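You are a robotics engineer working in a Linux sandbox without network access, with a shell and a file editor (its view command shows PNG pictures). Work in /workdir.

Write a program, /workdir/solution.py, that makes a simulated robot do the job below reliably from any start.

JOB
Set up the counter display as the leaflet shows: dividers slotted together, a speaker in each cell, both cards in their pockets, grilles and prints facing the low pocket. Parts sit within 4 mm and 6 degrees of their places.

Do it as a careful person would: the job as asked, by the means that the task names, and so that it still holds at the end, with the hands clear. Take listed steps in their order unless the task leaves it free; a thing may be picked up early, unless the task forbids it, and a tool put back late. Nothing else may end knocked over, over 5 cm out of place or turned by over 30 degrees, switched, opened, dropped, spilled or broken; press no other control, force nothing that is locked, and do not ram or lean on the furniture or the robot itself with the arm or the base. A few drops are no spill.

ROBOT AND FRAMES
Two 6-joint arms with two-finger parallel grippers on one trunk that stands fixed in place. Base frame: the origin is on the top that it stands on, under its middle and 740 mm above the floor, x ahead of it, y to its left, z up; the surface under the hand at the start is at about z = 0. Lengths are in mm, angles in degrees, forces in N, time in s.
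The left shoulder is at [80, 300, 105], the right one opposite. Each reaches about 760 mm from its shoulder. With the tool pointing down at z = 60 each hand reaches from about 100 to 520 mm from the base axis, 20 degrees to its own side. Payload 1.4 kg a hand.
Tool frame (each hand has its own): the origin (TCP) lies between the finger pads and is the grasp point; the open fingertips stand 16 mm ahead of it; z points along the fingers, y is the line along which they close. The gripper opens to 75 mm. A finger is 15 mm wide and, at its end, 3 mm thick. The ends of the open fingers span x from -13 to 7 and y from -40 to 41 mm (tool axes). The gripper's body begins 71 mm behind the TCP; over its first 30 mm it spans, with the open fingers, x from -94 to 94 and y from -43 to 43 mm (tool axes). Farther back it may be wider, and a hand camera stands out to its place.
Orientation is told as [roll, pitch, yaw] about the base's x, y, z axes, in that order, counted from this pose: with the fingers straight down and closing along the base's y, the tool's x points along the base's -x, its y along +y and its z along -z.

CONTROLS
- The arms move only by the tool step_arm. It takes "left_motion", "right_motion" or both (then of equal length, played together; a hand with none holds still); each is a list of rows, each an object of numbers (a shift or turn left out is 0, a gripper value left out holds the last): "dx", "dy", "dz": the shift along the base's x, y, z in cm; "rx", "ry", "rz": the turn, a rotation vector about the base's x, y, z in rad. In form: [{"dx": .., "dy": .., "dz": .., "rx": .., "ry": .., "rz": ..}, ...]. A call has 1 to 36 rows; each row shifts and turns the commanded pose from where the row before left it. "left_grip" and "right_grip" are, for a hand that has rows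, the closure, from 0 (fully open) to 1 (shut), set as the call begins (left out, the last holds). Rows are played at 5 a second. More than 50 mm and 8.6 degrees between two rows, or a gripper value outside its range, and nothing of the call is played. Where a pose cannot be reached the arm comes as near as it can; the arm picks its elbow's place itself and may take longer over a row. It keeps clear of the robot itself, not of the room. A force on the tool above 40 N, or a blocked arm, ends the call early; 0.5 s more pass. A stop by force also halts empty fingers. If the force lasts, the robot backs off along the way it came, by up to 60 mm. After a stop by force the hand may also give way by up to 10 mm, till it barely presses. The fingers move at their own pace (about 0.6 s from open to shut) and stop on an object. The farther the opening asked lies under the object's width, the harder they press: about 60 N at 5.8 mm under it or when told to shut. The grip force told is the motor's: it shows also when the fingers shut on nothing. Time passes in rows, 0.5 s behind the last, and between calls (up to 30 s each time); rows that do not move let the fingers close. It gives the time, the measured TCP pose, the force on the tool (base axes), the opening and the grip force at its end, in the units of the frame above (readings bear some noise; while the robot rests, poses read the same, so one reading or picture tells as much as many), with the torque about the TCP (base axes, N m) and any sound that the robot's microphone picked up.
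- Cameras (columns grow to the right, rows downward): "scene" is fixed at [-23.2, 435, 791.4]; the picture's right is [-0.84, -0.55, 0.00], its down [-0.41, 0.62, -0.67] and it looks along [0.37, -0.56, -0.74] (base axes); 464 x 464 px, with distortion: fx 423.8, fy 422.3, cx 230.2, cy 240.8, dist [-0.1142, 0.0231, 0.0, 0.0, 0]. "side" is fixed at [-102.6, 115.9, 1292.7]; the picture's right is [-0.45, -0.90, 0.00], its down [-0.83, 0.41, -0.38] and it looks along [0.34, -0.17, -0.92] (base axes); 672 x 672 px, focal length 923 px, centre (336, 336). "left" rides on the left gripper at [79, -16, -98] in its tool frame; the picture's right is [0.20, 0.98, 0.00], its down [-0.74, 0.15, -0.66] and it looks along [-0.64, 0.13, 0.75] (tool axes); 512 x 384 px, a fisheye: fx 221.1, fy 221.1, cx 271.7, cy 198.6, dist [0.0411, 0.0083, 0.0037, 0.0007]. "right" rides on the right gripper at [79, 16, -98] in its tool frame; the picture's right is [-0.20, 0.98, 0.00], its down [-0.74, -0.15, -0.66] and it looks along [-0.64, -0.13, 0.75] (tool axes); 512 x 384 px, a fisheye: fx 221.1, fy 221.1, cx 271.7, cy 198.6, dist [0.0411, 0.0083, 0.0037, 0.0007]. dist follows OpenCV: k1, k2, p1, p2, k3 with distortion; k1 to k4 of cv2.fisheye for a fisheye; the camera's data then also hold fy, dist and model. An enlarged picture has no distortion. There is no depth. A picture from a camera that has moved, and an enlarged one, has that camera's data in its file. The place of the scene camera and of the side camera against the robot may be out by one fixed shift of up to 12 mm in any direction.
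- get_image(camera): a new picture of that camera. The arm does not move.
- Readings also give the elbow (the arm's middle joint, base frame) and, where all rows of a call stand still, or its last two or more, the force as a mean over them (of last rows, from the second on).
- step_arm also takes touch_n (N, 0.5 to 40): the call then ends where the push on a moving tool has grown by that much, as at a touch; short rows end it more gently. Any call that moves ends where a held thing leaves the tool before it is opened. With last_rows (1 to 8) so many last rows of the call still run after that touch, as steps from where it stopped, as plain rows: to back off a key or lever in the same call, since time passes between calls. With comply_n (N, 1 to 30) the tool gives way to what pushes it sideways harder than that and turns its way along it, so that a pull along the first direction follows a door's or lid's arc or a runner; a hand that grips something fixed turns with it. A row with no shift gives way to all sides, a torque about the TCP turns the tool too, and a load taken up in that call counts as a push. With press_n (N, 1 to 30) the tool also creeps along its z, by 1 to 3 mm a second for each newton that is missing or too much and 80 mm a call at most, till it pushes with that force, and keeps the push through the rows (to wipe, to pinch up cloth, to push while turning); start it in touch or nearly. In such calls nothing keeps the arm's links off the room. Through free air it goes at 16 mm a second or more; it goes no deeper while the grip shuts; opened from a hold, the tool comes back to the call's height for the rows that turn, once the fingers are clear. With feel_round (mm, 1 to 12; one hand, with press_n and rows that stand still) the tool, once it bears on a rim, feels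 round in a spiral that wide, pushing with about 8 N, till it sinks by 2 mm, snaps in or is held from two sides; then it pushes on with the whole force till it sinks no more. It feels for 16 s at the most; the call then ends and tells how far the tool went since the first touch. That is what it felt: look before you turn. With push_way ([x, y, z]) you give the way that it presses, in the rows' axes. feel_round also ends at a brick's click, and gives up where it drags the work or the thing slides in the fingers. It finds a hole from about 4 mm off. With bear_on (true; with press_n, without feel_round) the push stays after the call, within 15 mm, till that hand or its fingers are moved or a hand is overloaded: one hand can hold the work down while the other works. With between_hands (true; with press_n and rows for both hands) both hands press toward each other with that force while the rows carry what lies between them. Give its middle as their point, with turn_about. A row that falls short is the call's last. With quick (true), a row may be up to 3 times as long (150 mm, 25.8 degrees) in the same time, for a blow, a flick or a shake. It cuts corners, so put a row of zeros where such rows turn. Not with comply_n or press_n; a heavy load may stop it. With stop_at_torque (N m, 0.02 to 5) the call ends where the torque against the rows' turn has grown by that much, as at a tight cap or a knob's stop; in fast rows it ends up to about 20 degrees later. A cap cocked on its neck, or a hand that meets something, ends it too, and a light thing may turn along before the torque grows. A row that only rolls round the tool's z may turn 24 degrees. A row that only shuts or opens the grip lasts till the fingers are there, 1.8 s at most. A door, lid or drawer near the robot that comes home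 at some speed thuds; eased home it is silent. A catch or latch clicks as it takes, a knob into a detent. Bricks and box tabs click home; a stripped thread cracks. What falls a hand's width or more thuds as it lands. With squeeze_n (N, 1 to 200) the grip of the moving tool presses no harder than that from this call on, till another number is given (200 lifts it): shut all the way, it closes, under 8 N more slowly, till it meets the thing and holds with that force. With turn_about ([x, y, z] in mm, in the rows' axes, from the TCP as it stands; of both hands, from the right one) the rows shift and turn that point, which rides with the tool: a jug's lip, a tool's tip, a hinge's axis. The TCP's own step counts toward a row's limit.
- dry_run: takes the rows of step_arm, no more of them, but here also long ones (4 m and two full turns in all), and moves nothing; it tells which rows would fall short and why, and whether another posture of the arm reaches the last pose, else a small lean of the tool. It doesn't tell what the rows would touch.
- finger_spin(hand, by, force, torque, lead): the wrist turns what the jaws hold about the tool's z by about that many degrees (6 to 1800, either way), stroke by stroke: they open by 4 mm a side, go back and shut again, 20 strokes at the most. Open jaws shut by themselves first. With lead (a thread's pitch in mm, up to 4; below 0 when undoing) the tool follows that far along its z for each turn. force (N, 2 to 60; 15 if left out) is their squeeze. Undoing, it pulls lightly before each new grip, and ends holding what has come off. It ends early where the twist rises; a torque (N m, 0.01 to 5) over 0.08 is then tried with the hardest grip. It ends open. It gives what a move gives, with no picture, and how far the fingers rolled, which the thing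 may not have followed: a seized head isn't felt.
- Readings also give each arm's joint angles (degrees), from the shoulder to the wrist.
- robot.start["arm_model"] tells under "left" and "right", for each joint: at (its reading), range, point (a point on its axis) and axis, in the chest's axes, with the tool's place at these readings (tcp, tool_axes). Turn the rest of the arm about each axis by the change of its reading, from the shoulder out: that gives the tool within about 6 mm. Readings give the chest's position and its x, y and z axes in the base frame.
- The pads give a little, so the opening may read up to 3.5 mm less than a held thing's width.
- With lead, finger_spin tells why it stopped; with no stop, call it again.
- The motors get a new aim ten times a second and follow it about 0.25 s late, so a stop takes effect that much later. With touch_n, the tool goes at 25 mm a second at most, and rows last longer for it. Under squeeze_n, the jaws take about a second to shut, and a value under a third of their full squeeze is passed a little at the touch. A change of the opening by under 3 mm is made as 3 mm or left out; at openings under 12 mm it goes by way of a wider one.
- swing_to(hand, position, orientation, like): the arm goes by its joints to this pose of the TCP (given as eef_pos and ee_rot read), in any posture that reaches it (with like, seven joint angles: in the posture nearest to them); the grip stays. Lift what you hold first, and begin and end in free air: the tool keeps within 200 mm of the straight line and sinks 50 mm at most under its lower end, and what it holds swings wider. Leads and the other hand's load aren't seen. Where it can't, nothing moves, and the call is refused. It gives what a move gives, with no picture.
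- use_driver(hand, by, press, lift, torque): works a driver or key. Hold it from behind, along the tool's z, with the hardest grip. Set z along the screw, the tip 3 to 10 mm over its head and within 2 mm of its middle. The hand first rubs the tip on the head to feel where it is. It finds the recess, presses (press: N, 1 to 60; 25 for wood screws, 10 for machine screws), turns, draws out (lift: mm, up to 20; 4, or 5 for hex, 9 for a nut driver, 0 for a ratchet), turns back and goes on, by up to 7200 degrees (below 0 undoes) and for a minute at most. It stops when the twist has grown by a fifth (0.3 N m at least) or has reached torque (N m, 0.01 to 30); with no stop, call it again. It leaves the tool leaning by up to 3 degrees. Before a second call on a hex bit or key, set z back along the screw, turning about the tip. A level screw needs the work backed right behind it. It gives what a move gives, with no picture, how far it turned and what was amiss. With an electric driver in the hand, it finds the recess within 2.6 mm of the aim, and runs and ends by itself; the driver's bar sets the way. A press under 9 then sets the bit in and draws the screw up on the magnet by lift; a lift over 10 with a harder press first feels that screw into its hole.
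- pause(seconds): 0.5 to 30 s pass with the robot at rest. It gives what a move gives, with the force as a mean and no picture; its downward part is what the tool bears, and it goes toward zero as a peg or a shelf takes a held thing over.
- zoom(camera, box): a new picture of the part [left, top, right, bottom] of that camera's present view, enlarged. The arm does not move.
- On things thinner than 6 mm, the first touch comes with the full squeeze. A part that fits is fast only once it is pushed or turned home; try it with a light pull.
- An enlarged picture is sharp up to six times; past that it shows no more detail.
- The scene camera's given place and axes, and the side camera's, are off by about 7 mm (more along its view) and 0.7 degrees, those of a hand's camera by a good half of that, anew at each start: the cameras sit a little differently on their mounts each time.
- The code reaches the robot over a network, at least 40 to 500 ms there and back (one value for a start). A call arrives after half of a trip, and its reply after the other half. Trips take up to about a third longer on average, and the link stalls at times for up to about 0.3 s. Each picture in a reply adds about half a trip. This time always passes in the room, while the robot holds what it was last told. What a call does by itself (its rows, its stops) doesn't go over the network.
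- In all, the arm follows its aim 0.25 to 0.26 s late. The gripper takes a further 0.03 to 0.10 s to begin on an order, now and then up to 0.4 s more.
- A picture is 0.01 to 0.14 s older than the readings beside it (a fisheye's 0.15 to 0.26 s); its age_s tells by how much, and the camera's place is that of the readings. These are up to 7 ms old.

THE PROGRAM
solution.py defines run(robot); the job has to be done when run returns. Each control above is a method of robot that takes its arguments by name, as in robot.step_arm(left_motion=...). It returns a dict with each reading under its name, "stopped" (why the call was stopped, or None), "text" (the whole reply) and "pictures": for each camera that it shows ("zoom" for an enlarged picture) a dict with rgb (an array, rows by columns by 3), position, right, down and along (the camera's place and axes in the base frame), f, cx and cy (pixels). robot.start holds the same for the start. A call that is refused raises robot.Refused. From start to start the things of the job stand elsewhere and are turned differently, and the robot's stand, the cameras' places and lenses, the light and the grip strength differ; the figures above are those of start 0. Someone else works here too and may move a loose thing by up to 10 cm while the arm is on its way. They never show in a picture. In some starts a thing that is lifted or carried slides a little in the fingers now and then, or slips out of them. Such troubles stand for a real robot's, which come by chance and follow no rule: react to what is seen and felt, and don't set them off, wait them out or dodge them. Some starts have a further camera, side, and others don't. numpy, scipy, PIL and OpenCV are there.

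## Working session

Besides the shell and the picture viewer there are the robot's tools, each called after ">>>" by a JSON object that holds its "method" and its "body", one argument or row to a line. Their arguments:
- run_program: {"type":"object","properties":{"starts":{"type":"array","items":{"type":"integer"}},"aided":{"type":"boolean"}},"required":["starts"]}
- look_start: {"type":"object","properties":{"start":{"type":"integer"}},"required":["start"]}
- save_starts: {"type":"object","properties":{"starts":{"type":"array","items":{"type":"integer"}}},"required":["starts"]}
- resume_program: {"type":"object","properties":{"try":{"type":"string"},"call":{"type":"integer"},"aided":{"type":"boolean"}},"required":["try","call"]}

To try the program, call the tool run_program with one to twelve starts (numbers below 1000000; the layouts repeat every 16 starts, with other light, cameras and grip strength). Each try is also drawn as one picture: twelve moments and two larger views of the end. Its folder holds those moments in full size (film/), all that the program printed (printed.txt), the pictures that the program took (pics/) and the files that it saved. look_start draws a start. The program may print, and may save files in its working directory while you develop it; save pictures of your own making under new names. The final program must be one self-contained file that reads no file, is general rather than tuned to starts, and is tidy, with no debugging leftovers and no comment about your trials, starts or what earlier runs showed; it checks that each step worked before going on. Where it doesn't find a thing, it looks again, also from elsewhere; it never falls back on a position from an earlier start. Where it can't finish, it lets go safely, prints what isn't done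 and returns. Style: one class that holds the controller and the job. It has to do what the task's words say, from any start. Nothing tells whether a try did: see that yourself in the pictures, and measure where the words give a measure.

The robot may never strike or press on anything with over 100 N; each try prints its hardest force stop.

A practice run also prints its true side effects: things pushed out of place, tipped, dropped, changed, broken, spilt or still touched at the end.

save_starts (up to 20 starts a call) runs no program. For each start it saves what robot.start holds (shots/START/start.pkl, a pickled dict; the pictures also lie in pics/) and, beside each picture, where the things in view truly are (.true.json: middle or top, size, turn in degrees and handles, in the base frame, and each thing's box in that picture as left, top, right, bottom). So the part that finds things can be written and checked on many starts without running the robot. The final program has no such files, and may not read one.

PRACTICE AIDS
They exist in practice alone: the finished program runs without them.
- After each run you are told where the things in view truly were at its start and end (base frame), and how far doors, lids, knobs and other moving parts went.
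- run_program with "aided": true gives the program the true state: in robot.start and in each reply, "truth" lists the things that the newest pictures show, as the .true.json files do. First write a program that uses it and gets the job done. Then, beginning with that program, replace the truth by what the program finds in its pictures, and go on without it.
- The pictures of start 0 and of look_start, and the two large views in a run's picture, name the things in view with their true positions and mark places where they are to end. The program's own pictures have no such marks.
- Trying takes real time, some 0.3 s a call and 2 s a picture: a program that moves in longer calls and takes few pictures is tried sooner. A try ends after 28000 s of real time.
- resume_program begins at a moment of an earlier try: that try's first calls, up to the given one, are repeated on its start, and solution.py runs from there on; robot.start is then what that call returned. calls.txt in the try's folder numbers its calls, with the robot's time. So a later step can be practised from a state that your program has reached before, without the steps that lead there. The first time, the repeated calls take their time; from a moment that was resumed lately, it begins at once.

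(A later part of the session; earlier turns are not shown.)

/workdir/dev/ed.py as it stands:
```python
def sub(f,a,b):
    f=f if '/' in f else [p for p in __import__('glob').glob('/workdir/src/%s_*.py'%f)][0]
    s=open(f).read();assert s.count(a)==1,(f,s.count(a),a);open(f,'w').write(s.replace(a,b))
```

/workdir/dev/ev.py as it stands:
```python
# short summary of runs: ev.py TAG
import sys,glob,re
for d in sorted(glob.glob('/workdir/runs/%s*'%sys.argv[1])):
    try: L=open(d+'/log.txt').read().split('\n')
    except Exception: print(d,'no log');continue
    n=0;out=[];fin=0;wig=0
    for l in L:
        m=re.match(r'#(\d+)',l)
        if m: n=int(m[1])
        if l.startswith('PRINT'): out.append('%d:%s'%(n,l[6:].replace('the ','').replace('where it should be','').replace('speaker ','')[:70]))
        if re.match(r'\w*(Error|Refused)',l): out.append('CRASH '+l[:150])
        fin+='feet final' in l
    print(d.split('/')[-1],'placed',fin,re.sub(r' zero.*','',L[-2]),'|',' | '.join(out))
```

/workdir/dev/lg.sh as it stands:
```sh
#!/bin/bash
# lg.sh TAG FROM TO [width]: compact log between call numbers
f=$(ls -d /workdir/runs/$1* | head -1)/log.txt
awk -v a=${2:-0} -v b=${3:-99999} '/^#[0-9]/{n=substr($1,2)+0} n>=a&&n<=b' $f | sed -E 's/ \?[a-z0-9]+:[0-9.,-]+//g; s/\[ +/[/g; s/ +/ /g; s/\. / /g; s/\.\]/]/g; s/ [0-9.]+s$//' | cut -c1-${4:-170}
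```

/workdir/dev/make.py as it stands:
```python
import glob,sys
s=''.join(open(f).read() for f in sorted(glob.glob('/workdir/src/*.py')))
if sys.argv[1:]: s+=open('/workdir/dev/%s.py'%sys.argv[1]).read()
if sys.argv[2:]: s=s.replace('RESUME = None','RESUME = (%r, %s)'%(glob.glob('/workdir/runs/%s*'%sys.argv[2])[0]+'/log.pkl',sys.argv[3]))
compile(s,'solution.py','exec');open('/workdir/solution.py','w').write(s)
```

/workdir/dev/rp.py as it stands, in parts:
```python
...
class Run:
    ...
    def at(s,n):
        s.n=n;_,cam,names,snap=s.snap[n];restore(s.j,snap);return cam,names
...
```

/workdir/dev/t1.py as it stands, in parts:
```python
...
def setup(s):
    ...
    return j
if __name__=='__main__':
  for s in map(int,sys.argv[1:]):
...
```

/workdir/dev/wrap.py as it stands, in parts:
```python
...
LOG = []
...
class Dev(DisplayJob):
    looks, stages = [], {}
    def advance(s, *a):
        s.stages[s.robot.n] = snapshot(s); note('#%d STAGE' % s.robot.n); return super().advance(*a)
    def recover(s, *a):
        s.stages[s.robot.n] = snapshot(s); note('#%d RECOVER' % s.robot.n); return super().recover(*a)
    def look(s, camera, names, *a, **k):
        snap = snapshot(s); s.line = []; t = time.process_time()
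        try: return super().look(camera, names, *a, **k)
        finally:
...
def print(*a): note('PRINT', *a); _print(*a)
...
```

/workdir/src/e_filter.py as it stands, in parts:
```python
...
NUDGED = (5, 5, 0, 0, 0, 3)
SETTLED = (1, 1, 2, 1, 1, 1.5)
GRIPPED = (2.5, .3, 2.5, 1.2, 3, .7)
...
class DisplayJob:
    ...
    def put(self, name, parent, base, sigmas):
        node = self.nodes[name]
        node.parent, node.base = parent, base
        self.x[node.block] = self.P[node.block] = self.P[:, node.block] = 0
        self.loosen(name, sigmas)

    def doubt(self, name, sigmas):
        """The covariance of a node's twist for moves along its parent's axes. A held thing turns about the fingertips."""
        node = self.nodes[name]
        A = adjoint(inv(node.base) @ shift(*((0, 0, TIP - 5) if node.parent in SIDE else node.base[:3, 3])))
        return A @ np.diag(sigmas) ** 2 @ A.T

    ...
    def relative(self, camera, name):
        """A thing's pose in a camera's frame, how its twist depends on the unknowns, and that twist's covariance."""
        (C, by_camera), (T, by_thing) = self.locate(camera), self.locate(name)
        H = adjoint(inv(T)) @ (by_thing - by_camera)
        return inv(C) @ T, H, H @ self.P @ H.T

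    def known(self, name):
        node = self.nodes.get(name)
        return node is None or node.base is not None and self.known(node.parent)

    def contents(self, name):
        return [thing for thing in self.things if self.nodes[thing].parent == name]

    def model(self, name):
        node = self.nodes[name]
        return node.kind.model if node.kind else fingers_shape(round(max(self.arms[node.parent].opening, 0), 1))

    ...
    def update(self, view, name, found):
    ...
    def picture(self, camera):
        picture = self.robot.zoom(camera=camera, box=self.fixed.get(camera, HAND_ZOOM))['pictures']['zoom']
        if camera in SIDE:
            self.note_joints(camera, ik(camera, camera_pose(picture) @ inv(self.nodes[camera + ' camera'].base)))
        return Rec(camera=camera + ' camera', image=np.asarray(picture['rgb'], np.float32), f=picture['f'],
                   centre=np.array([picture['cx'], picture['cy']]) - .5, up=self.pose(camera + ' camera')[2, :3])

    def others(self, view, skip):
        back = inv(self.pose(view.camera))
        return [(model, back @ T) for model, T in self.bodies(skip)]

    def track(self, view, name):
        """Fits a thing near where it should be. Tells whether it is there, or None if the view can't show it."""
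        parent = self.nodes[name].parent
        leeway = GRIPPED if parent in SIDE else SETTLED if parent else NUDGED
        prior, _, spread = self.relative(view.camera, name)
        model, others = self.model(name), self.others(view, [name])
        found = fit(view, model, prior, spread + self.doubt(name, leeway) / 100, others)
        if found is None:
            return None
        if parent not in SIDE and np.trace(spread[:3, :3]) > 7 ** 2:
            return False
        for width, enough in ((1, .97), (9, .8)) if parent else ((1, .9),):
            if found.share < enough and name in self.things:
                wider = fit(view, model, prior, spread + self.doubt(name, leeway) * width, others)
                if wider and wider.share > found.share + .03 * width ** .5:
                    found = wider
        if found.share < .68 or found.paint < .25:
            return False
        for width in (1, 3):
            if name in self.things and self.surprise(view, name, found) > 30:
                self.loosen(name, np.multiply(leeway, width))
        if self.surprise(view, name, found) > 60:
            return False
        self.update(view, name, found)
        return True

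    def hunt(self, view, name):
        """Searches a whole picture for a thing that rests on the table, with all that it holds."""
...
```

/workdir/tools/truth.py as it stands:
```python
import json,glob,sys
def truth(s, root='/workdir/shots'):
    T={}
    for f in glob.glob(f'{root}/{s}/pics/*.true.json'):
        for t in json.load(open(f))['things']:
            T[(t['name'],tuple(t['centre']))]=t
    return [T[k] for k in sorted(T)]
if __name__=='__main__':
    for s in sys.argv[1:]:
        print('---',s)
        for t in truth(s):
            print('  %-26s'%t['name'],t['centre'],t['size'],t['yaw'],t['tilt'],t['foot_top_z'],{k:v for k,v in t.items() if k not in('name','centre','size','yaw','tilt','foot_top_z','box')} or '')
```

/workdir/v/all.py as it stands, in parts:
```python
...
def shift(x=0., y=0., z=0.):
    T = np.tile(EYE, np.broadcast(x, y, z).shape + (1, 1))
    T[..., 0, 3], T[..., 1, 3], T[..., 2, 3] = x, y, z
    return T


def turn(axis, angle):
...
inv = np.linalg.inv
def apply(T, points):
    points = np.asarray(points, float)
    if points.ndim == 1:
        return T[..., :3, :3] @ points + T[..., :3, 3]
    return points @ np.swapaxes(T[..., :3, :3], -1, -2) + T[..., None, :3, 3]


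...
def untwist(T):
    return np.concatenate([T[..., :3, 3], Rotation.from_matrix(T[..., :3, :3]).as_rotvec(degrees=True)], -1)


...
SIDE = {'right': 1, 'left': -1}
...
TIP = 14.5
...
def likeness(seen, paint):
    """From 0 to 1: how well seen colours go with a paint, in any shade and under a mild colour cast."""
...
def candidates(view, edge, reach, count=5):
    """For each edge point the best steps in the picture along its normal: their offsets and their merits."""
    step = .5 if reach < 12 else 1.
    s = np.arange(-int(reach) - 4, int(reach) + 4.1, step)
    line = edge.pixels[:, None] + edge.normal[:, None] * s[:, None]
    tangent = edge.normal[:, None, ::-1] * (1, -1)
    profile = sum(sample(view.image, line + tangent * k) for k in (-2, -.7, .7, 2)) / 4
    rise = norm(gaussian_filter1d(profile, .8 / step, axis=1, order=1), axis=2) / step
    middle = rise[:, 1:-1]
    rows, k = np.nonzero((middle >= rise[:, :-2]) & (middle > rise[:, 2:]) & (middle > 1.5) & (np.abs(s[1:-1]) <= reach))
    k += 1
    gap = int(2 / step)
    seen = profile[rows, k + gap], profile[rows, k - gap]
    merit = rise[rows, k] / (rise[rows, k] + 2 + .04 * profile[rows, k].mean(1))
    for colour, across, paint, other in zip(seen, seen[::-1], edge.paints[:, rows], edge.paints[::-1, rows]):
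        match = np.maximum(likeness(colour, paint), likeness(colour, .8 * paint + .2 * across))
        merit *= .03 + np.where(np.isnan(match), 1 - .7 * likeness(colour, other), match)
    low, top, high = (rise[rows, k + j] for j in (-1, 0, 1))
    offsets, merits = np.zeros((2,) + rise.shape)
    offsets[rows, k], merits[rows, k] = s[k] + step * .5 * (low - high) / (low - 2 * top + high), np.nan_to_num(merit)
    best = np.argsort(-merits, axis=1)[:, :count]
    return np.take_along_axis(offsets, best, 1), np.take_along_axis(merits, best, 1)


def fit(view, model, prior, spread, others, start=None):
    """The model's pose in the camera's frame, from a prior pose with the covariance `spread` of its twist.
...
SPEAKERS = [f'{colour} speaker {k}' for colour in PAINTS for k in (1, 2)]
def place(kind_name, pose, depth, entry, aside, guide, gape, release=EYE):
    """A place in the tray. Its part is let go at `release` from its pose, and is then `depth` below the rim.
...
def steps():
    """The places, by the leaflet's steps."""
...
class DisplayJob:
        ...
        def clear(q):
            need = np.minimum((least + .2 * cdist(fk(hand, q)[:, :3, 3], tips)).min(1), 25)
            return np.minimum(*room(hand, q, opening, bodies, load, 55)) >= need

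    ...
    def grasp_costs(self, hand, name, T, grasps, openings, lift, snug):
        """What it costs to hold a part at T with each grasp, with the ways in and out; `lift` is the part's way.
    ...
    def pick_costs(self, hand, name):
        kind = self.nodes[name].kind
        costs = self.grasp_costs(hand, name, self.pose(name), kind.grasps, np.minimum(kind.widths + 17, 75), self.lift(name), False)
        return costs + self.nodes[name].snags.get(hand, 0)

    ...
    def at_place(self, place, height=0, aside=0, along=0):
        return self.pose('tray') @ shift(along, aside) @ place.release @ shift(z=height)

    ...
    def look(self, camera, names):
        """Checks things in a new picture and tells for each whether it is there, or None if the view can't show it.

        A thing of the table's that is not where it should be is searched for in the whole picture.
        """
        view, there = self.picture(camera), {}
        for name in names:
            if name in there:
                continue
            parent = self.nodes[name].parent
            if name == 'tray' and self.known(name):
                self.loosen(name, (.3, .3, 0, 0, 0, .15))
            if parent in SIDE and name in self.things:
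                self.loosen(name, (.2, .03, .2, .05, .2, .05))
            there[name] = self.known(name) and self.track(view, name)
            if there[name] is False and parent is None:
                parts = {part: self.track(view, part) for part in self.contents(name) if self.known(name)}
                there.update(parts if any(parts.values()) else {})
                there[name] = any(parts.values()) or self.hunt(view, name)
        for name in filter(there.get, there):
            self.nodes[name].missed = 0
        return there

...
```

View /workdir/v/a.png

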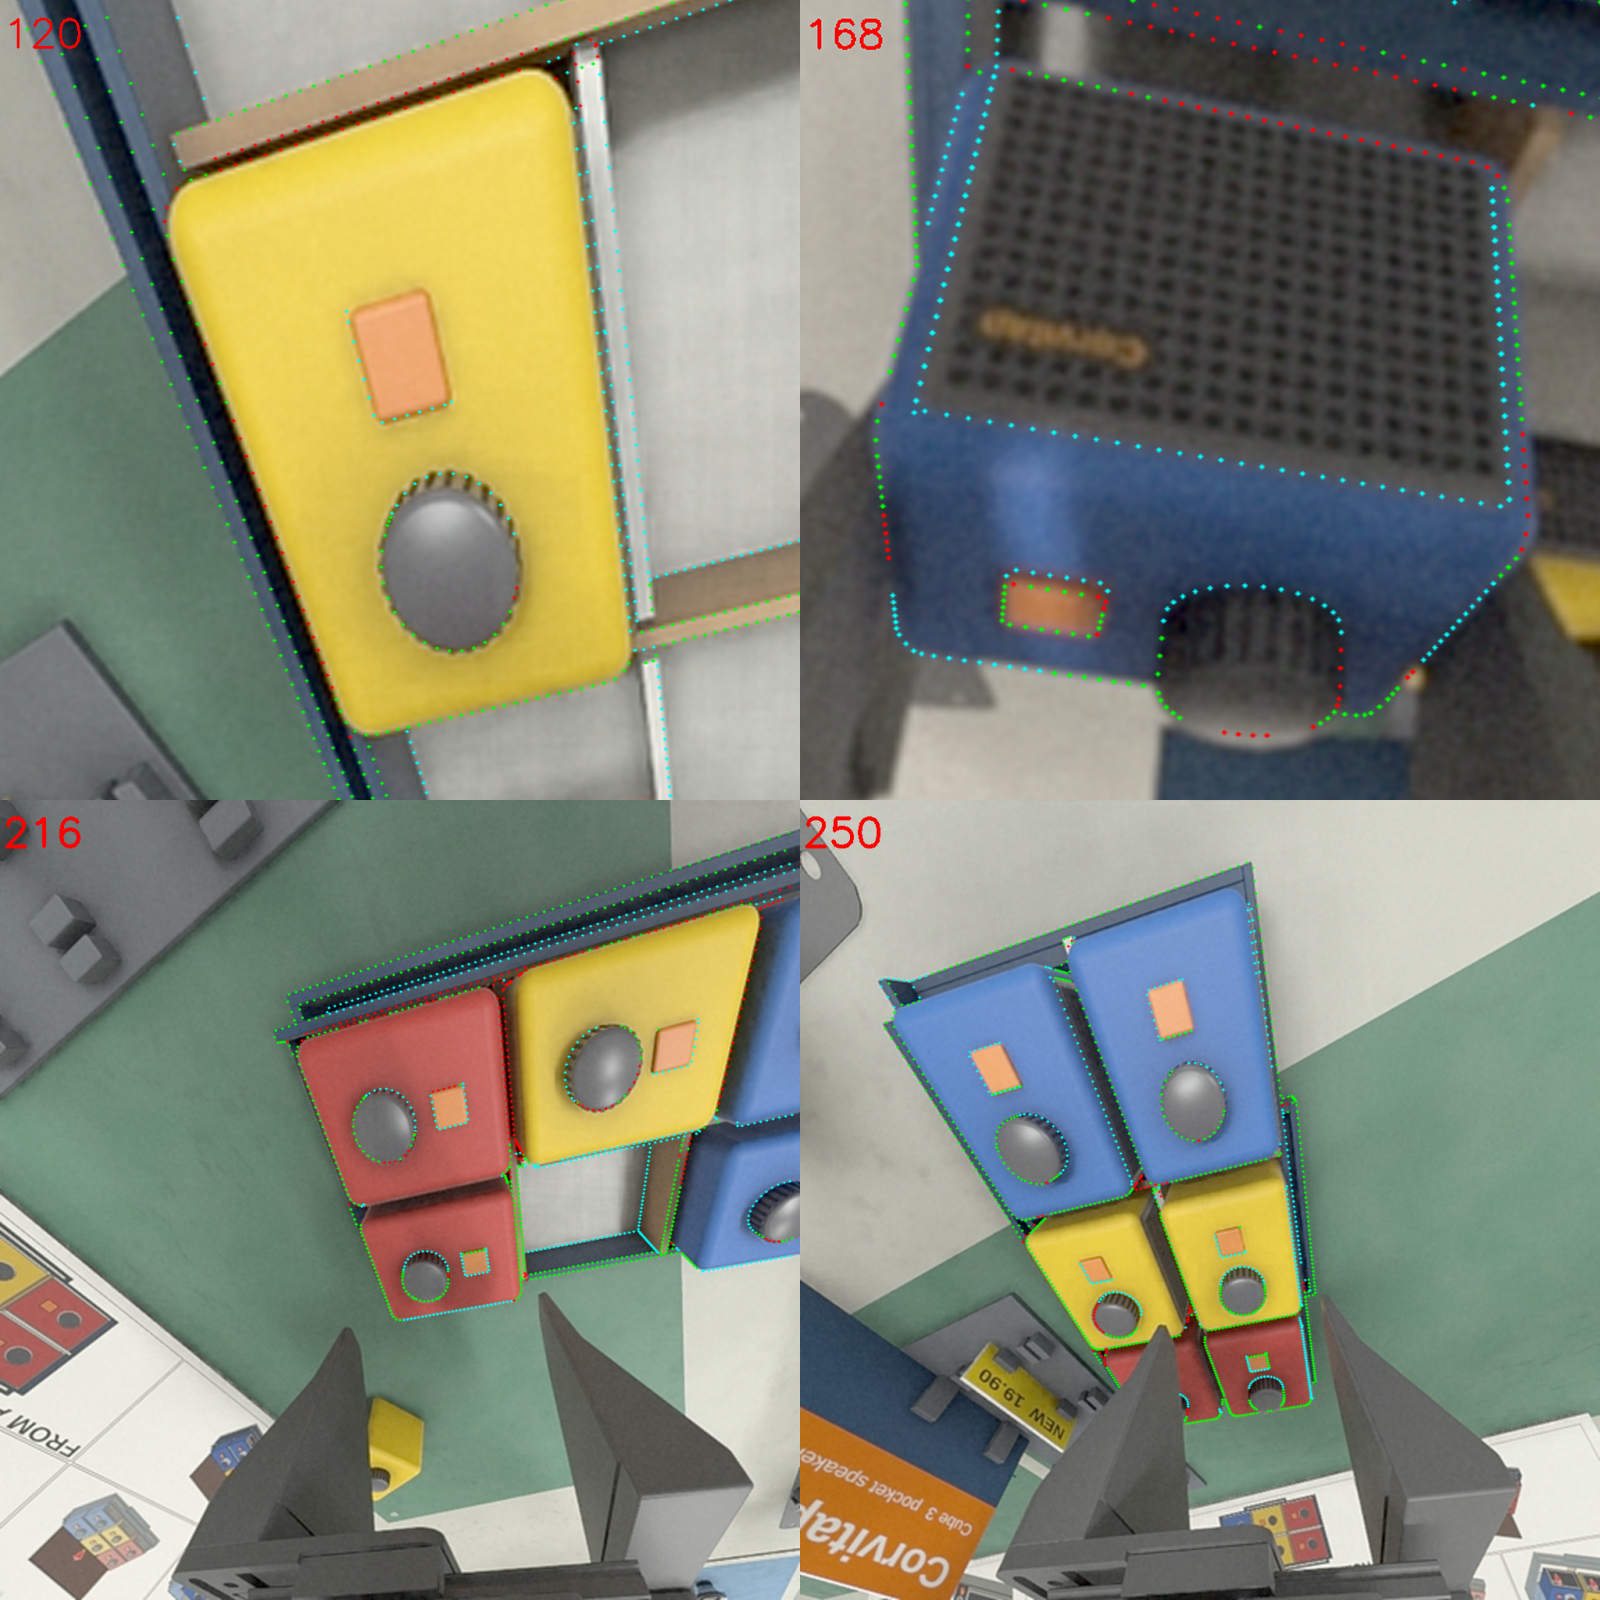

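```bash
cd /workdir && cat > dev/t7.py <<'E'
# shares at right and at wrong poses
exec(open('/workdir/dev/rp.py').read().split("if __name__")[0])
rng=np.random.default_rng(0);res={}
for tag in sys.argv[2:]:
  R=Run(tag);j=R.j
  for n in list(R.snap)[5::int(sys.argv[1])]:
    cam,names=R.at(n);LOG.clear()
    v=j.picture(cam)
    for name in names:
        if name not in j.things or not j.known(name): continue
        par=j.nodes[name].parent;lee=GRIPPED if par in SIDE else SETTLED if par else NUDGED
        prior,_,sp=j.relative(v.camera,name);M=j.model(name);oth=j.others(v,[name]);D=j.doubt(name,lee)
        f=fit(v,M,prior,sp+D/4,oth)
        if not f: continue
        a=rng.uniform(0,7);d=shift(9*np.cos(a),9*np.sin(a))@turn('z',rng.normal(0,4));g=fit(v,M,prior@d,sp+D/100,oth)
        key=(name.split()[-2][:3] if name[-1] in '12' and name not in SPEAKERS else 'spk' if name in SPEAKERS else name[:3],'hand' if par in SIDE else par or '')
        res.setdefault(key,[]).append((f.share,f.paint,g.share if g and abs(untwist(inv(f.pose)@g.pose)[:3]).max()>4 else np.nan,n))
        j.track(v,name)
for k,r in sorted(res.items()):
    r=np.array(r);print(k,len(r),'share',np.percentile(r[:,0],[0,10,50]),'paint',np.percentile(r[:,1],[0,10]),'wrong',np.nanpercentile(r[:,2],[50,90,100]),'worst',r[np.argsort(r[:,0])[:3],3].astype(int))
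E
python3 dev/t7.py 1 015 2>&1 | grep -v Warn > v/before.txt &
python3 - <<'E'
import time;time.sleep(3)
exec(open('/workdir/dev/ed.py').read())
sub('c',"""        match = np.maximum(likeness(colour, paint), likeness(colour, .8 * paint + .2 * across))
""","""        match = np.max([likeness(colour, shade * paint * (1 - bleed) + bleed * across) * odds
                        for shade, odds in ((1, 1), (.3, .5)) for bleed in (0, .2)], 0)
""")
E
python3 dev/t7.py 1 015 2>&1 | grep -v Warn > v/after.txt; wait; cat v/before.txt; echo; cat v/after.txt
```

```text
Traceback (most recent call last):
  File "/workdir/dev/t7.py", line 18, in <module>
    j.track(v,name)
    ~~~~~~~^^^^^^^^
  File "<string>", line 43, in track
AttributeError: 'Dev' object has no attribute 'line'. Did you mean: 'glide'?

Traceback (most recent call last):
  File "/workdir/dev/t7.py", line 18, in <module>
    j.track(v,name)
    ~~~~~~~^^^^^^^^
  File "<string>", line 43, in track
AttributeError: 'Dev' object has no attribute 'line'. Did you mean: 'glide'?
```

```bash
cd /workdir && sed -i 's/    looks, stages = \[\], {}/    looks, stages, line = [], {}, []/' dev/wrap.py; export OMP_NUM_THREADS=1; sed -i 's/for shade, odds in ((1, 1), (.3, .5))/for shade, odds in ((1, 1), (.3, 0))/' src/c_vision.py; python3 dev/t7.py 1 015 2>&1 | grep -v "Warn\|return" > v/before.txt &
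sleep 3; sed -i 's/for shade, odds in ((1, 1), (.3, 0))/for shade, odds in ((1, 1), (.3, .5))/' src/c_vision.py;  python3 dev/t7.py 1 015 2>&1 | grep -v "Warn\|return" > v/after.txt; wait; cat v/before.txt; echo; cat v/after.txt
```

```text
('div', 'hand') 11 share [0.97 0.98 0.99] paint [0.96 0.96] wrong [0.27 0.4  0.42] worst [67 65 56]
('div', 'rack') 6 share [0.96 0.97 1.  ] paint [0.76 0.88] wrong [0.02 0.15 0.26] worst [74 52 72]
('div', 'tray') 25 share [0.4  0.67 0.98] paint [0.67 0.89] wrong [0.42 0.48 0.68] worst [130 206 216]
('hea', 'hand') 4 share [0.97 0.97 0.98] paint [0.81 0.83] wrong [0.66 0.71 0.72] worst [258 261 267]
('hea', 'rack') 6 share [0.95 0.95 0.97] paint [0.79 0.79] wrong [0.39 0.74 0.77] worst [ 18 252  16]
('lon', 'hand') 7 share [0.97 0.97 0.99] paint [1. 1.] wrong [0.42 0.44 0.45] worst [43 41 45]
('lon', 'rack') 3 share [0.94 0.94 0.96] paint [0.76 0.81] wrong [0.21 0.23 0.24] worst [26 28 16]
('lon', 'tray') 12 share [0.46 0.67 0.91] paint [0.78 0.94] wrong [0.34 0.67 0.84] worst [161 120 172]
('pri', 'rack') 4 share [0.98 0.98 0.98] paint [0.75 0.82] wrong [0.48 0.94 0.97] worst [ 26 252  16]
('rac', '') 7 share [0.74 0.8  0.94] paint [0.95 0.96] wrong [0.46 0.65 0.72] worst [26 16 24]
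('spk', '') 17 share [0.85 0.9  0.97] paint [0.64 0.68] wrong [0.37 0.49 0.52] worst [155  92 200]
('spk', 'hand') 41 share [0.59 0.69 0.84] paint [0.68 0.75] wrong [0.12 0.28 0.52] worst [179 168 164]
('spk', 'tray') 50 share [0.33 0.79 0.96] paint [0.62 0.68] wrong [0.15 0.42 0.57] worst [216 130 206]
('tra', '') 63 share [0.75 0.82 0.95] paint [0.42 0.74] wrong [0.33 0.74 0.91] worst [261 250 216]

('div', 'hand') 11 share [0.98 0.99 0.99] paint [0.96 0.96] wrong [0.32 0.55 0.95] worst [65 56 85]
('div', 'rack') 6 share [0.96 0.97 1.  ] paint [0.76 0.88] wrong [0.17 0.26 0.29] worst [74 52 72]
('div', 'tray') 25 share [0.59 0.79 0.98] paint [0.57 0.89] wrong [0.4  0.61 0.62] worst [206 216 120]
('hea', 'hand') 4 share [0.98 0.98 0.98] paint [0.81 0.83] wrong [0.67 0.72 0.72] worst [258 261 267]
('hea', 'rack') 6 share [0.96 0.96 0.97] paint [0.79 0.79] wrong [0.43 0.74 0.78] worst [252  18  16]
('lon', 'hand') 7 share [0.98 0.98 0.99] paint [1. 1.] wrong [0.44 0.48 0.49] worst [43 41 45]
('lon', 'rack') 3 share [0.94 0.94 0.96] paint [0.76 0.81] wrong [0.42 0.43 0.44] worst [26 28 16]
('lon', 'tray') 12 share [0.45 0.72 0.91] paint [0.78 0.94] wrong [0.39 0.67 0.86] worst [161 172 120]
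('pri', 'rack') 4 share [0.98 0.98 0.98] paint [0.75 0.82] wrong [0.66 0.94 0.97] worst [ 26 252  16]
('rac', '') 7 share [0.74 0.81 0.94] paint [0.95 0.96] wrong [0.46 0.65 0.72] worst [26 16 24]
('spk', '') 17 share [0.85 0.9  0.97] paint [0.64 0.68] wrong [0.37 0.49 0.52] worst [155  92 200]
('spk', 'hand') 41 share [0.67 0.76 0.86] paint [0.72 0.75] wrong [0.15 0.33 0.52] worst [179 188 164]
('spk', 'tray') 50 share [0.76 0.86 0.96] paint [0.62 0.68] wrong [0.19 0.44 0.61] worst [206 120 216]
('tra', '') 63 share [0.77 0.84 0.96] paint [0.42 0.74] wrong [0.35 0.67 0.92] worst [250 209 216]
```

```bash
cd /workdir && python3 - <<'E'
exec(open('/workdir/dev/ed.py').read())
sub('e',"found.share < .68 or found.paint < .25","found.share < (.6 if parent or name in SPEAKERS else .68) or found.paint < .25")
sub('e',"((1, .97), (9, .8)) if parent else ((1, .9),):","((1, .97), (9, .8))[:2 if parent else 1]:")
E
python3 dev/make.py wrap 015 250; sed -n '249,252p' runs/015_start1/calls.txt | cut -c1-100
```

```text
249 401.6 s step_arm
250 402.0 s zoom
251 406.8 s step_arm
252 407.1 s zoom
```

>>> {"method": "resume_program", "body": {
  "try": "015_start1",
  "call": 250
}}

```text
start 1: the program ran to its end; ended at 488 s after 50 calls; force stops 0; side effects: none; picture: runs/016_start1/film.png
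truly, at the start (base frame, mm): blue display tray middle [247.0, -152.0, 21.0], turned 168.0 degrees; long divider middle [365.0, -356.0, 21.0], turned -180.0 degrees; short divider middle [436.0, -292.0, 21.0], turned -180.0 degrees; short divider middle [294.0, -292.0, 21.0], turned -180.0 degrees; small red speaker middle [446.0, -208.0, 34.0], turned -95.0 degrees; small red speaker middle [191.0, 97.0, 34.0], turned 48.0 degrees; small yellow speaker middle [452.0, 4.0, 34.0], turned 25.0 degrees; small yellow speaker middle [237.0, -3.0, 34.0], turned -59.0 degrees; small blue speaker middle [329.0, 33.0, 34.0], turned -101.0 degrees; small blue speaker middle [344.0, 171.0, 34.0], turned -167.0 degrees; header card middle [365.0, -388.0, 74.0], turned -180.0 degrees; price card middle [300.0, -324.0, 24.0], turned -180.0 degrees; circuit board middle [375.0, -495.0, 22.0], turned -93.0 degrees; battery pack middle [245.0, -500.0, 8.0], turned -86.0 degrees; white battery clip middle [305.0, -535.0, 7.0], turned -90.0 degrees; leaflet middle [630.0, -130.0, 133.0], turned -90.0 degrees
truly, at the end (base frame, mm): blue display tray middle [245.0, -158.0, 21.0], turned 168.0 degrees; long divider middle [244.0, -159.0, 19.0], turned 168.0 degrees; short divider middle [209.0, -151.0, 19.0], turned -102.0 degrees; short divider middle [279.0, -166.0, 19.0], turned -102.0 degrees; small red speaker middle [308.0, -202.0, 38.0], turned 167.0 degrees; small red speaker middle [320.0, -144.0, 38.0], turned 168.0 degrees; small yellow speaker middle [251.0, -131.0, 38.0], turned 168.0 degrees; small yellow speaker middle [238.0, -188.0, 38.0], turned 168.0 degrees; small blue speaker middle [169.0, -172.0, 38.0], turned 168.0 degrees; small blue speaker middle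 [180.0, -112.0, 38.0], turned 168.0 degrees; header card middle [232.0, -220.0, 72.0], turned 168.0 degrees; price card middle [258.0, -95.0, 22.0], turned 168.0 degrees; red wireless module middle [305.0, -468.0, 5.0], turned -90.0 degrees; battery pack middle [245.0, -500.0, 8.0], turned -86.0 degrees; white battery clip middle [305.0, -535.0, 7.0], turned -90.0 degrees; circuit board middle [375.0, -495.0, 22.0], turned -93.0 degrees
the tray is not seen where it should be
```

```bash
cd /workdir && dev/lg.sh 016 258 999 140 | grep -v '^plan\|STAGE' | grep -v ' r to .*\] $'| sed 's/look right/L/; s/ r to \[[^]]*\]//'; cp solution.py v/first_success.py
```

```text
#258 L hea:97.8/509
#260 L tra:83.8,81.8/163 hea:98.8/534 red1:98.7/56 red2:100.8/53 yel1:99.7/77 yel2:100.7/53(17) blu1:87.8,88.9/53(18) blu2:92.9,95.
#263 L hea:87.8,87.8/553
PRINT the tray is not seen where it should be
#263 RECOVER
#264 r grip 0 -> 1.9 56.3
#267 L tra:99.9/128 hea:98.8/532 red1:95.7,97.7/106(14) red2:100.7/75 yel1:100.9/52 yel2:95.8,87.8/77(16) blu1:85.9,97.9/34(17)
#269 L !tra:68.8,68.8/194 red1:100.7/56 red2:100.8/53 yel1:99.8/76 yel2:100.7/53 blu1:87.8,91.8/54(16) blu2:93.8,91.8/57 hea:98.8/5
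#272 L !tra:65.8,65.8/43 red1:97.6,100.6/86 red2:100.8/59 yel1:99.8/77 yel2:99.7/98 blu1:96.9,96.9/57 blu2:94.9,97.9/64 hea:89.8,89
 feet x 0.4 y -0.1 0.7 z 42.3..43.8
#273 miss [0.2 0.2 -0.3] 0.1 F [1 2 2] contact
 feet x 0.3 y -0.6 -0.4 z 31.5..31.9
#274 L tra:80.9,85.9/35 hea:98.7/442
 feet x -0.1 y -0.6 -0.4 z 31.5..31.7
#275 miss [0.1 -0.5 4.6] 0.5 F [1 1 6] contact
#276 L !tra:50.9,50.9/114 red1:99.6/81 red2:100.8/71 yel1:98.7/65 yel2:88.6,92.6/92 blu1:86.7,84.9/78 blu2:88.9,92.9/52(17) hea:97.
 feet x -1.3 y 0.2 0.1 z 0.9..1.8
#277 r grip 18.0 -> 17.9 0.1
#279 L tra:78.8,78.8/93 hea:96.5,96.5/543 red1:92.7,91.7/87 red2:100.8/60 yel1:97.8/71 yel2:98.6/94 blu1:70.9,74.9,89.8/84(14) blu2
 feet final [-0.55 0.11 0.68 -0.09 -0.19 -0.17]
#281 L rac:96.9,96.9/382 pri:99.9/191
#283 L pri:99.9/197
#285 r grip 0 -> 1.9 56.2
#287 L pri:95.9,95.9/132
#289 L tra:97.9/146 hea:100.8/143 pri:100.9/134 red1:95.6,95.6/91 red2:100.8/56 yel1:97.6/102 yel2:99.5/93 blu1:86.8,86.8/72 blu2:8
#292 L tra:95.9,95.9/196 pri:97.9/135
 feet x -0.1 y -0.2 -0.2 z 11.6..11.7
#293 miss [1.2 2.1 1.5] 0.4 F [-0 0 2] contact
 feet x -0.6 y 0.4 0.3 z 3.4..3.5
#294 L tra:93.9,93.9/166 pri:100.9/104
 feet x -0.7 y -0.1 -0.0 z 3.2..3.4
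#295 miss [-0.4 1.1 0.3] 0.2 F [0 1 4] contact
#296 L tra:95.9,95.9/165 pri:97.9,96.9/93
 feet x 0.6 y -0.8 -0.7 z -3.0..-3.0
#297 r grip 7.5 -> 8.0 0.0
#299 L tra:85.9,90.9/213 hea:99.8/272 pri:96.9,96.9/141(13) red1:99.7/78 red2:95.9,97.9/37 yel1:78.8,99.7/98(135) yel2:95.6,95.6/94
 feet final [0.42 -1.32 -0.47 2.07 -0.48 -0.11]
end: calls 300 clock 487.6 real 103 zero [-1.1 0.21 0.01 1.91 -0.59 -0.42] [-0.08 0.38 -0.28 0.72 -1.6 0.54]
```

View /workdir/runs/016_start1/film.png

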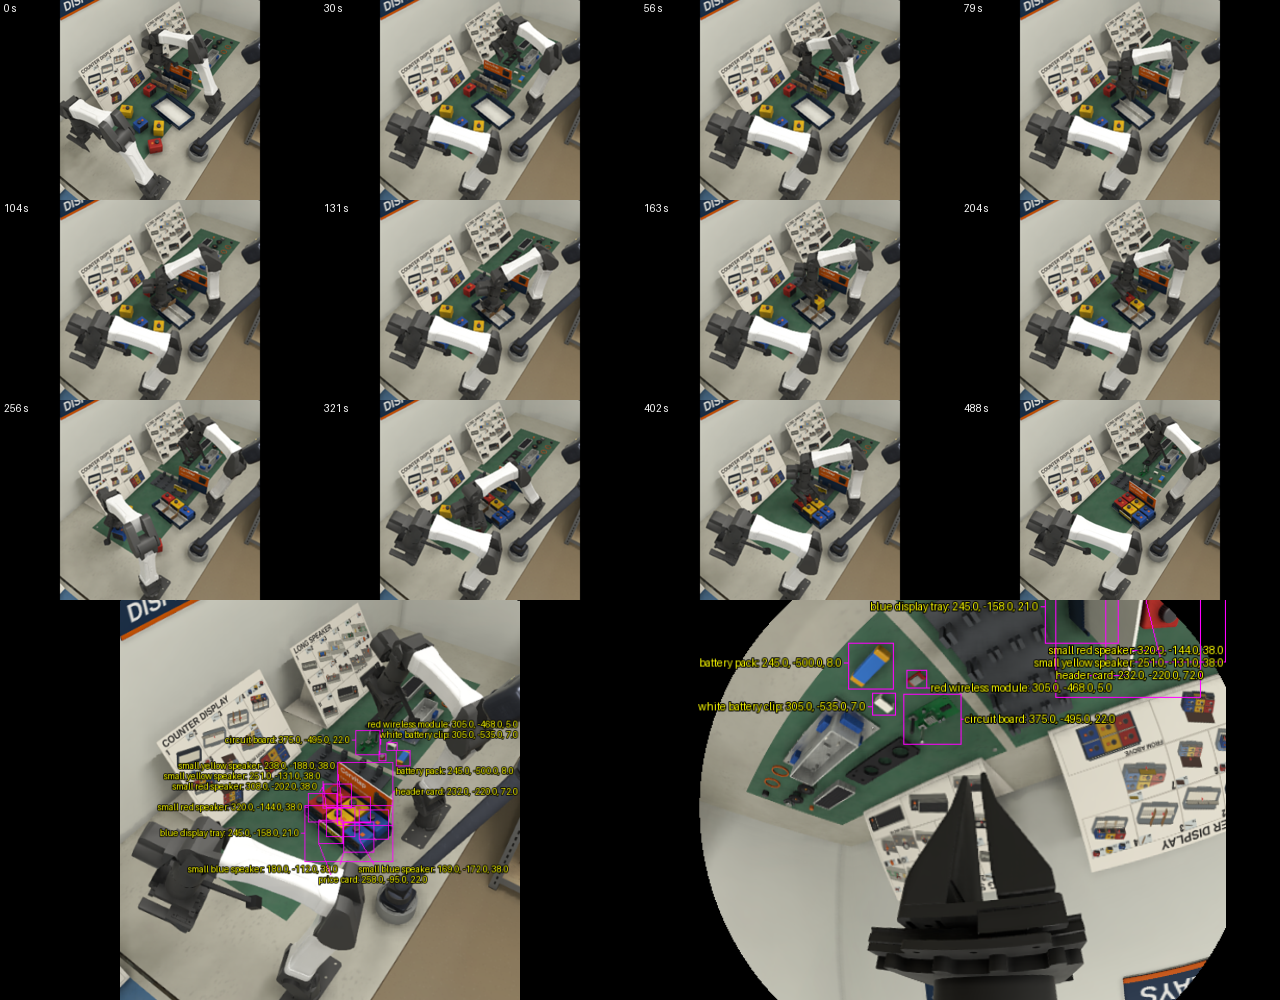

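```bash
cd /workdir; python3 - <<'E'
exec(open('/workdir/dev/ed.py').read())
sub('h',"""            if there[name] is False and parent is None:
                parts = {part: self.track(view, part) for part in self.contents(name) if self.known(name)}
                there.update(parts if any(parts.values()) else {})
                there[name] = any(parts.values()) or self.hunt(view, name)
""","""            if not there[name] and parent is None:
                parts = {part: self.track(view, part) for part in self.contents(name) if self.known(name)}
                if any(parts.values()):
                    there.update(parts, **{name: True})
                elif there[name] is False:
                    there[name] = self.hunt(view, name)
""")
E
export OMP_NUM_THREADS=1; (python3 dev/t1.py 0 2 3 4 5 6 7 8 > v/p1.txt 2>&1 &  python3 dev/t1.py 9 10 11 12 13 14 15 > v/p2.txt 2>&1; wait); cat v/p1.txt v/p2.txt | sed -E 's/\(0,3[0-9],t[0-9]+\)/./g; s/\(0,4[0-9],t[0-9]+\)/^/g'
```

```text
0 18s [] lon1:R(-15,16,t0) sho0:R(-14,16,t0) sho0:R(-14,16,t10) blu1:R^ red1:R. yel1:L^ red1:R^ yel3:L^ blu6:L.R^ hea12:R(-80,110,t40)FAIL pri11:R(32,27,t0)L(-32,12,t90)R(0,27,t10)
2 16s [] lon1:R(-15,16,t0) sho0:R(-14,16,t0) sho0:R(-14,16,t10) red1:L^ yel1:L^ blu2:L^ red6:R.R. blu6:R.R. yel6:R.R^ hea13:R(-80,110,t40)FAIL pri1:R(0,27,t10)
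3 12s [] lon1:R(-15,16,t0) sho0:R(-14,16,t10) sho0:R(-14,16,t10) red0:L^ yel1:L^ blu2:L^ yel0:L. red1:L^ blu7:R^ hea1:R(0,110,t20) pri1:L(0,27,t30)
4 9s [] lon1:R(-15,16,t0) sho0:R(-14,16,t0) sho0:R(-14,16,t10) red0:R^ blu1:L^ yel3:R^ blu1:R^ red1:R. yel6:L.R^ hea0:R(0,110,t20) pri0:R(0,27,t0)
5 10s [] lon1:R(-15,16,t0) sho0:R(-14,16,t0) sho0:R(-14,16,t10) red0:R. yel1:L^ blu1:L^ red1:R^ yel1:L^ blu1:L^ hea0:R(0,110,t20) FAIL price card
6 10s [] lon1:R(-15,16,t0) sho0:R(-14,16,t0) sho0:R(-14,16,t10) blu1:R^ red1:R. yel1:R^ yel1:L. blu6:L^ red6:R.R^ hea0:R(0,110,t20) pri0:R(0,27,t10)
7 10s [] lon1:R(-15,16,t0) sho0:R(-14,16,t0) sho0:R(-14,16,t10) red0:L^ blu1:R^ yel1:L^ red1:R^ yel2:L^ blu6:L.R^ hea13:R(-80,110,t40)FAIL pri0:R(0,27,t0)
8 15s [] lon1:R(-15,16,t0) sho0:R(-14,16,t0) sho0:R(-14,16,t10) blu0:R. red0:R^ yel2:R^ yel1:R^ red3:R^ blu3:L^ hea12:R(-80,110,t40)FAIL pri11:R(-32,27,t0)L(32,12,t90)R(0,27,t20)
9 12s [] lon9:R(-60,16,t20) sho0:R(-14,16,t10) sho1:R(-14,16,t20) yel0:L^ red0:L^ blu1:L^ yel1:L. blu1:R^ red3:R^ hea1:R(0,110,t30) pri0:R(0,27,t10)
10 14s [] lon1:R(-15,16,t0) sho0:R(-14,16,t0) sho0:R(-14,16,t10) red1:R^ yel5:L.R^ blu5:L.R^ red1:L^ blu6:R.R. yel7:L.R^ hea0:R(0,110,t20) pri0:R(0,27,t0)
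11 14s [] lon9:R(-60,16,t20) sho0:R(-14,16,t0) sho1:L(14,16,t30) yel0:L^ blu0:L^ red0:L^ yel1:L^ blu1:L^ red1:L^ hea12:R(-80,110,t40)FAIL pri1:L(0,27,t30)
12 10s [] lon0:R(0,16,t10) sho0:R(-14,16,t0) sho1:R(-14,16,t10) red0:R^ yel0:R^ blu1:R^ yel1:R^ red1:R^ FAIL blue speaker hea1:R(-40,110,t30) pri1:R(-32,27,t10)
13 9s [] lon1:R(-15,16,t0) sho0:R(-14,16,t0) sho0:R(-14,16,t10) red0:L. blu0:R^ yel1:L^ red0:R. yel2:R^ blu6:L.R^ hea4:R(-80,110,t40) pri0:R(0,27,t0)
14 10s [] lon1:R(-15,16,t0) sho0:R(-14,16,t0) sho0:R(-14,16,t10) red1:R^ blu1:R^ yel1:R^ yel1:R^ red1:L^ blu1:L^ hea0:R(0,110,t20) pri0:R(0,27,t0)
15 9s [] lon1:R(-15,16,t0) sho0:R(-14,16,t0) sho0:R(-14,16,t10) red1:R^ yel1:L^ blu2:R^ yel1:R^ blu2:L^ red7:L^ hea0:R(0,110,t20) pri0:R(0,27,t0)
```

```bash
cd /workdir && cat > dev/t8.py <<'E'
exec(open('/workdir/dev/t1.py').read().split("if __name__")[0])
def gs(K,k):
    G=K.grasps[k];tip=apply(G,(0,0,TIP));return '(%d,%d,t%d%s)'%(round(tip[0]),round(tip[2]),round(np.degrees(np.arctan2(-G[0,2],-G[2,2]))),'f' if G[1,1]<0 else '')
def filled(s,upto):
    j=setup(s);j.nodes['header card'].base=shift(115)@j.nodes['header card'].base
    for step in j.steps[:upto]:
        for p in step:
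            n=[t for t in j.things if t.startswith(p.kind) and j.nodes[t].parent!='tray'][0];j.put(n,'tray',p.pose,SETTLED);p.part=n
    return j
def ends(j,name,place):
    K=j.nodes[name].kind
    for hand in SIDE:
        c=j.grasp_costs(hand,name,j.at_place(place),K.grasps,K.widths,j.at_place(place,place.entry,place.aside)@inv(j.at_place(place)),True)
        print('  place',hand,' '.join('%s%.1f+%.1f'%(gs(K,k),c[k],K.costs[k]) for k in np.argsort(c+K.costs)[:6] if np.isfinite(c[k])),np.isfinite(c).sum())
        c=j.pick_costs(hand,name)
        print('  pick ',hand,' '.join('%s%.1f'%(gs(K,k),c[k]) for k in np.argsort(c)[:4] if np.isfinite(c[k])),np.isfinite(c).sum())
if __name__=='__main__':
  for s in (0,2,7,8,11,13):
    j=filled(s,4);print(s);ends(j,'header card',j.steps[4][0])
  j=filled(5,5);print(5);ends(j,'price card',j.steps[5][0])
E
python3 dev/t8.py | grep -v "pick  left  0"
```

```text
0
  place right (0,110,t-20)0.1+0.0 (0,110,t-30)0.3+0.0 (0,110,t-30f)0.5+0.0 (40,110,t-20)0.1+0.6 (0,110,t-40)0.8+0.0 (40,110,t-30)0.3+0.6 19
  pick  right (-80,110,t20f)0.1 (-40,110,t20f)0.1 (0,110,t20f)0.1 (40,110,t20f)0.2 17
  place left (0,110,t-40)0.6+0.0 (0,110,t-50)1.1+0.0 (40,110,t-40)0.5+0.6 (40,110,t-20f)0.5+0.6 (40,110,t-30)0.5+0.6 (40,110,t-50)0.7+0.6 14
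2
  place right (40,110,t-20f)0.2+0.6 (40,110,t-30)0.3+0.6 (40,110,t-20)1.9+0.6 (80,110,t-30)0.3+2.6 (80,110,t-20f)0.3+2.6 (80,110,t-40)0.5+2.6 11
  pick  right (-80,110,t20f)0.1 (-40,110,t20f)0.1 (0,110,t20f)0.1 (40,110,t20f)0.2 17
  place left (40,110,t-20f)0.1+0.6 (40,110,t-30)0.3+0.6 (40,110,t-20)0.4+0.6 (40,110,t-10f)1.6+0.6 (80,110,t-20)0.2+2.6 (80,110,t-30)0.3+2.6 13
7
  place right (40,110,t-40)1.5+0.6 (40,110,t-50)1.9+0.6 (80,110,t-40)0.5+2.6 (40,110,t-20f)2.4+0.6 (80,110,t-30)0.7+2.6 (80,110,t-20f)0.7+2.6 10
  pick  right (-80,110,t20f)0.1 (-40,110,t20f)0.1 (0,110,t20f)0.1 (40,110,t20f)0.2 17
  place left (0,110,t-20)0.1+0.0 (0,110,t-30)0.3+0.0 (0,110,t-40)0.5+0.0 (0,110,t-50)0.7+0.0 (-40,110,t-20)0.1+0.6 (-40,110,t-30)0.3+0.6 19
8
  place right (0,110,t-20)0.1+0.0 (0,110,t-30)0.3+0.0 (0,110,t-40)0.5+0.0 (0,110,t-50)0.7+0.0 (40,110,t-20)0.1+0.6 (-40,110,t-20)0.1+0.6 29
  pick  right (-80,110,t20f)0.1 (-40,110,t20f)0.1 (0,110,t20f)0.1 (40,110,t20f)0.2 17
  place left (40,110,t-50)0.7+0.6 (0,110,t-50)1.5+0.0 (40,110,t-40)1.6+0.6 (0,110,t-30f)2.4+0.0 (80,110,t-50)0.7+2.6 (80,110,t-40)0.9+2.6 8
11
  place right (0,110,t-20)0.1+0.0 (0,110,t-30)0.3+0.0 (0,110,t-40)0.5+0.0 (40,110,t-20)0.1+0.6 (40,110,t-30)0.3+0.6 (0,110,t-50)0.9+0.0 16
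  pick  right (-80,110,t20f)0.1 (-40,110,t20f)0.1 (0,110,t20f)0.1 (40,110,t20f)0.1 25
  place left (0,110,t20f)0.1+0.0 (0,110,t30f)0.3+0.0 (0,110,t10f)0.7+0.0 (40,110,t20f)0.1+0.6 (40,110,t30f)0.3+0.6 (-40,110,t40f)0.5+0.6 16
13
  place right (-80,110,t40f)0.6+2.6 (-80,110,t50f)0.8+2.6 (-80,110,t20)0.9+2.6 (-80,110,t30f)1.0+2.6 (-40,110,t20)5.3+0.6 (-80,110,t20f)6.4+2.6 8
  pick  right (-80,110,t20f)0.1 (-40,110,t20f)0.1 (0,110,t20f)0.1 (40,110,t20f)0.2 17
  place left (0,110,t-20)0.1+0.0 (0,110,t-30)0.3+0.0 (0,110,t-40)0.5+0.0 (0,110,t-50)0.7+0.0 (-40,110,t-20)0.1+0.6 (-40,110,t-30)0.3+0.6 27
5
  place right  0
  pick  right (-32,27,t0f)0.0 (0,12,t0f)0.0 (32,27,t0f)0.0 (0,27,t0f)0.0 29
  place left  0
```

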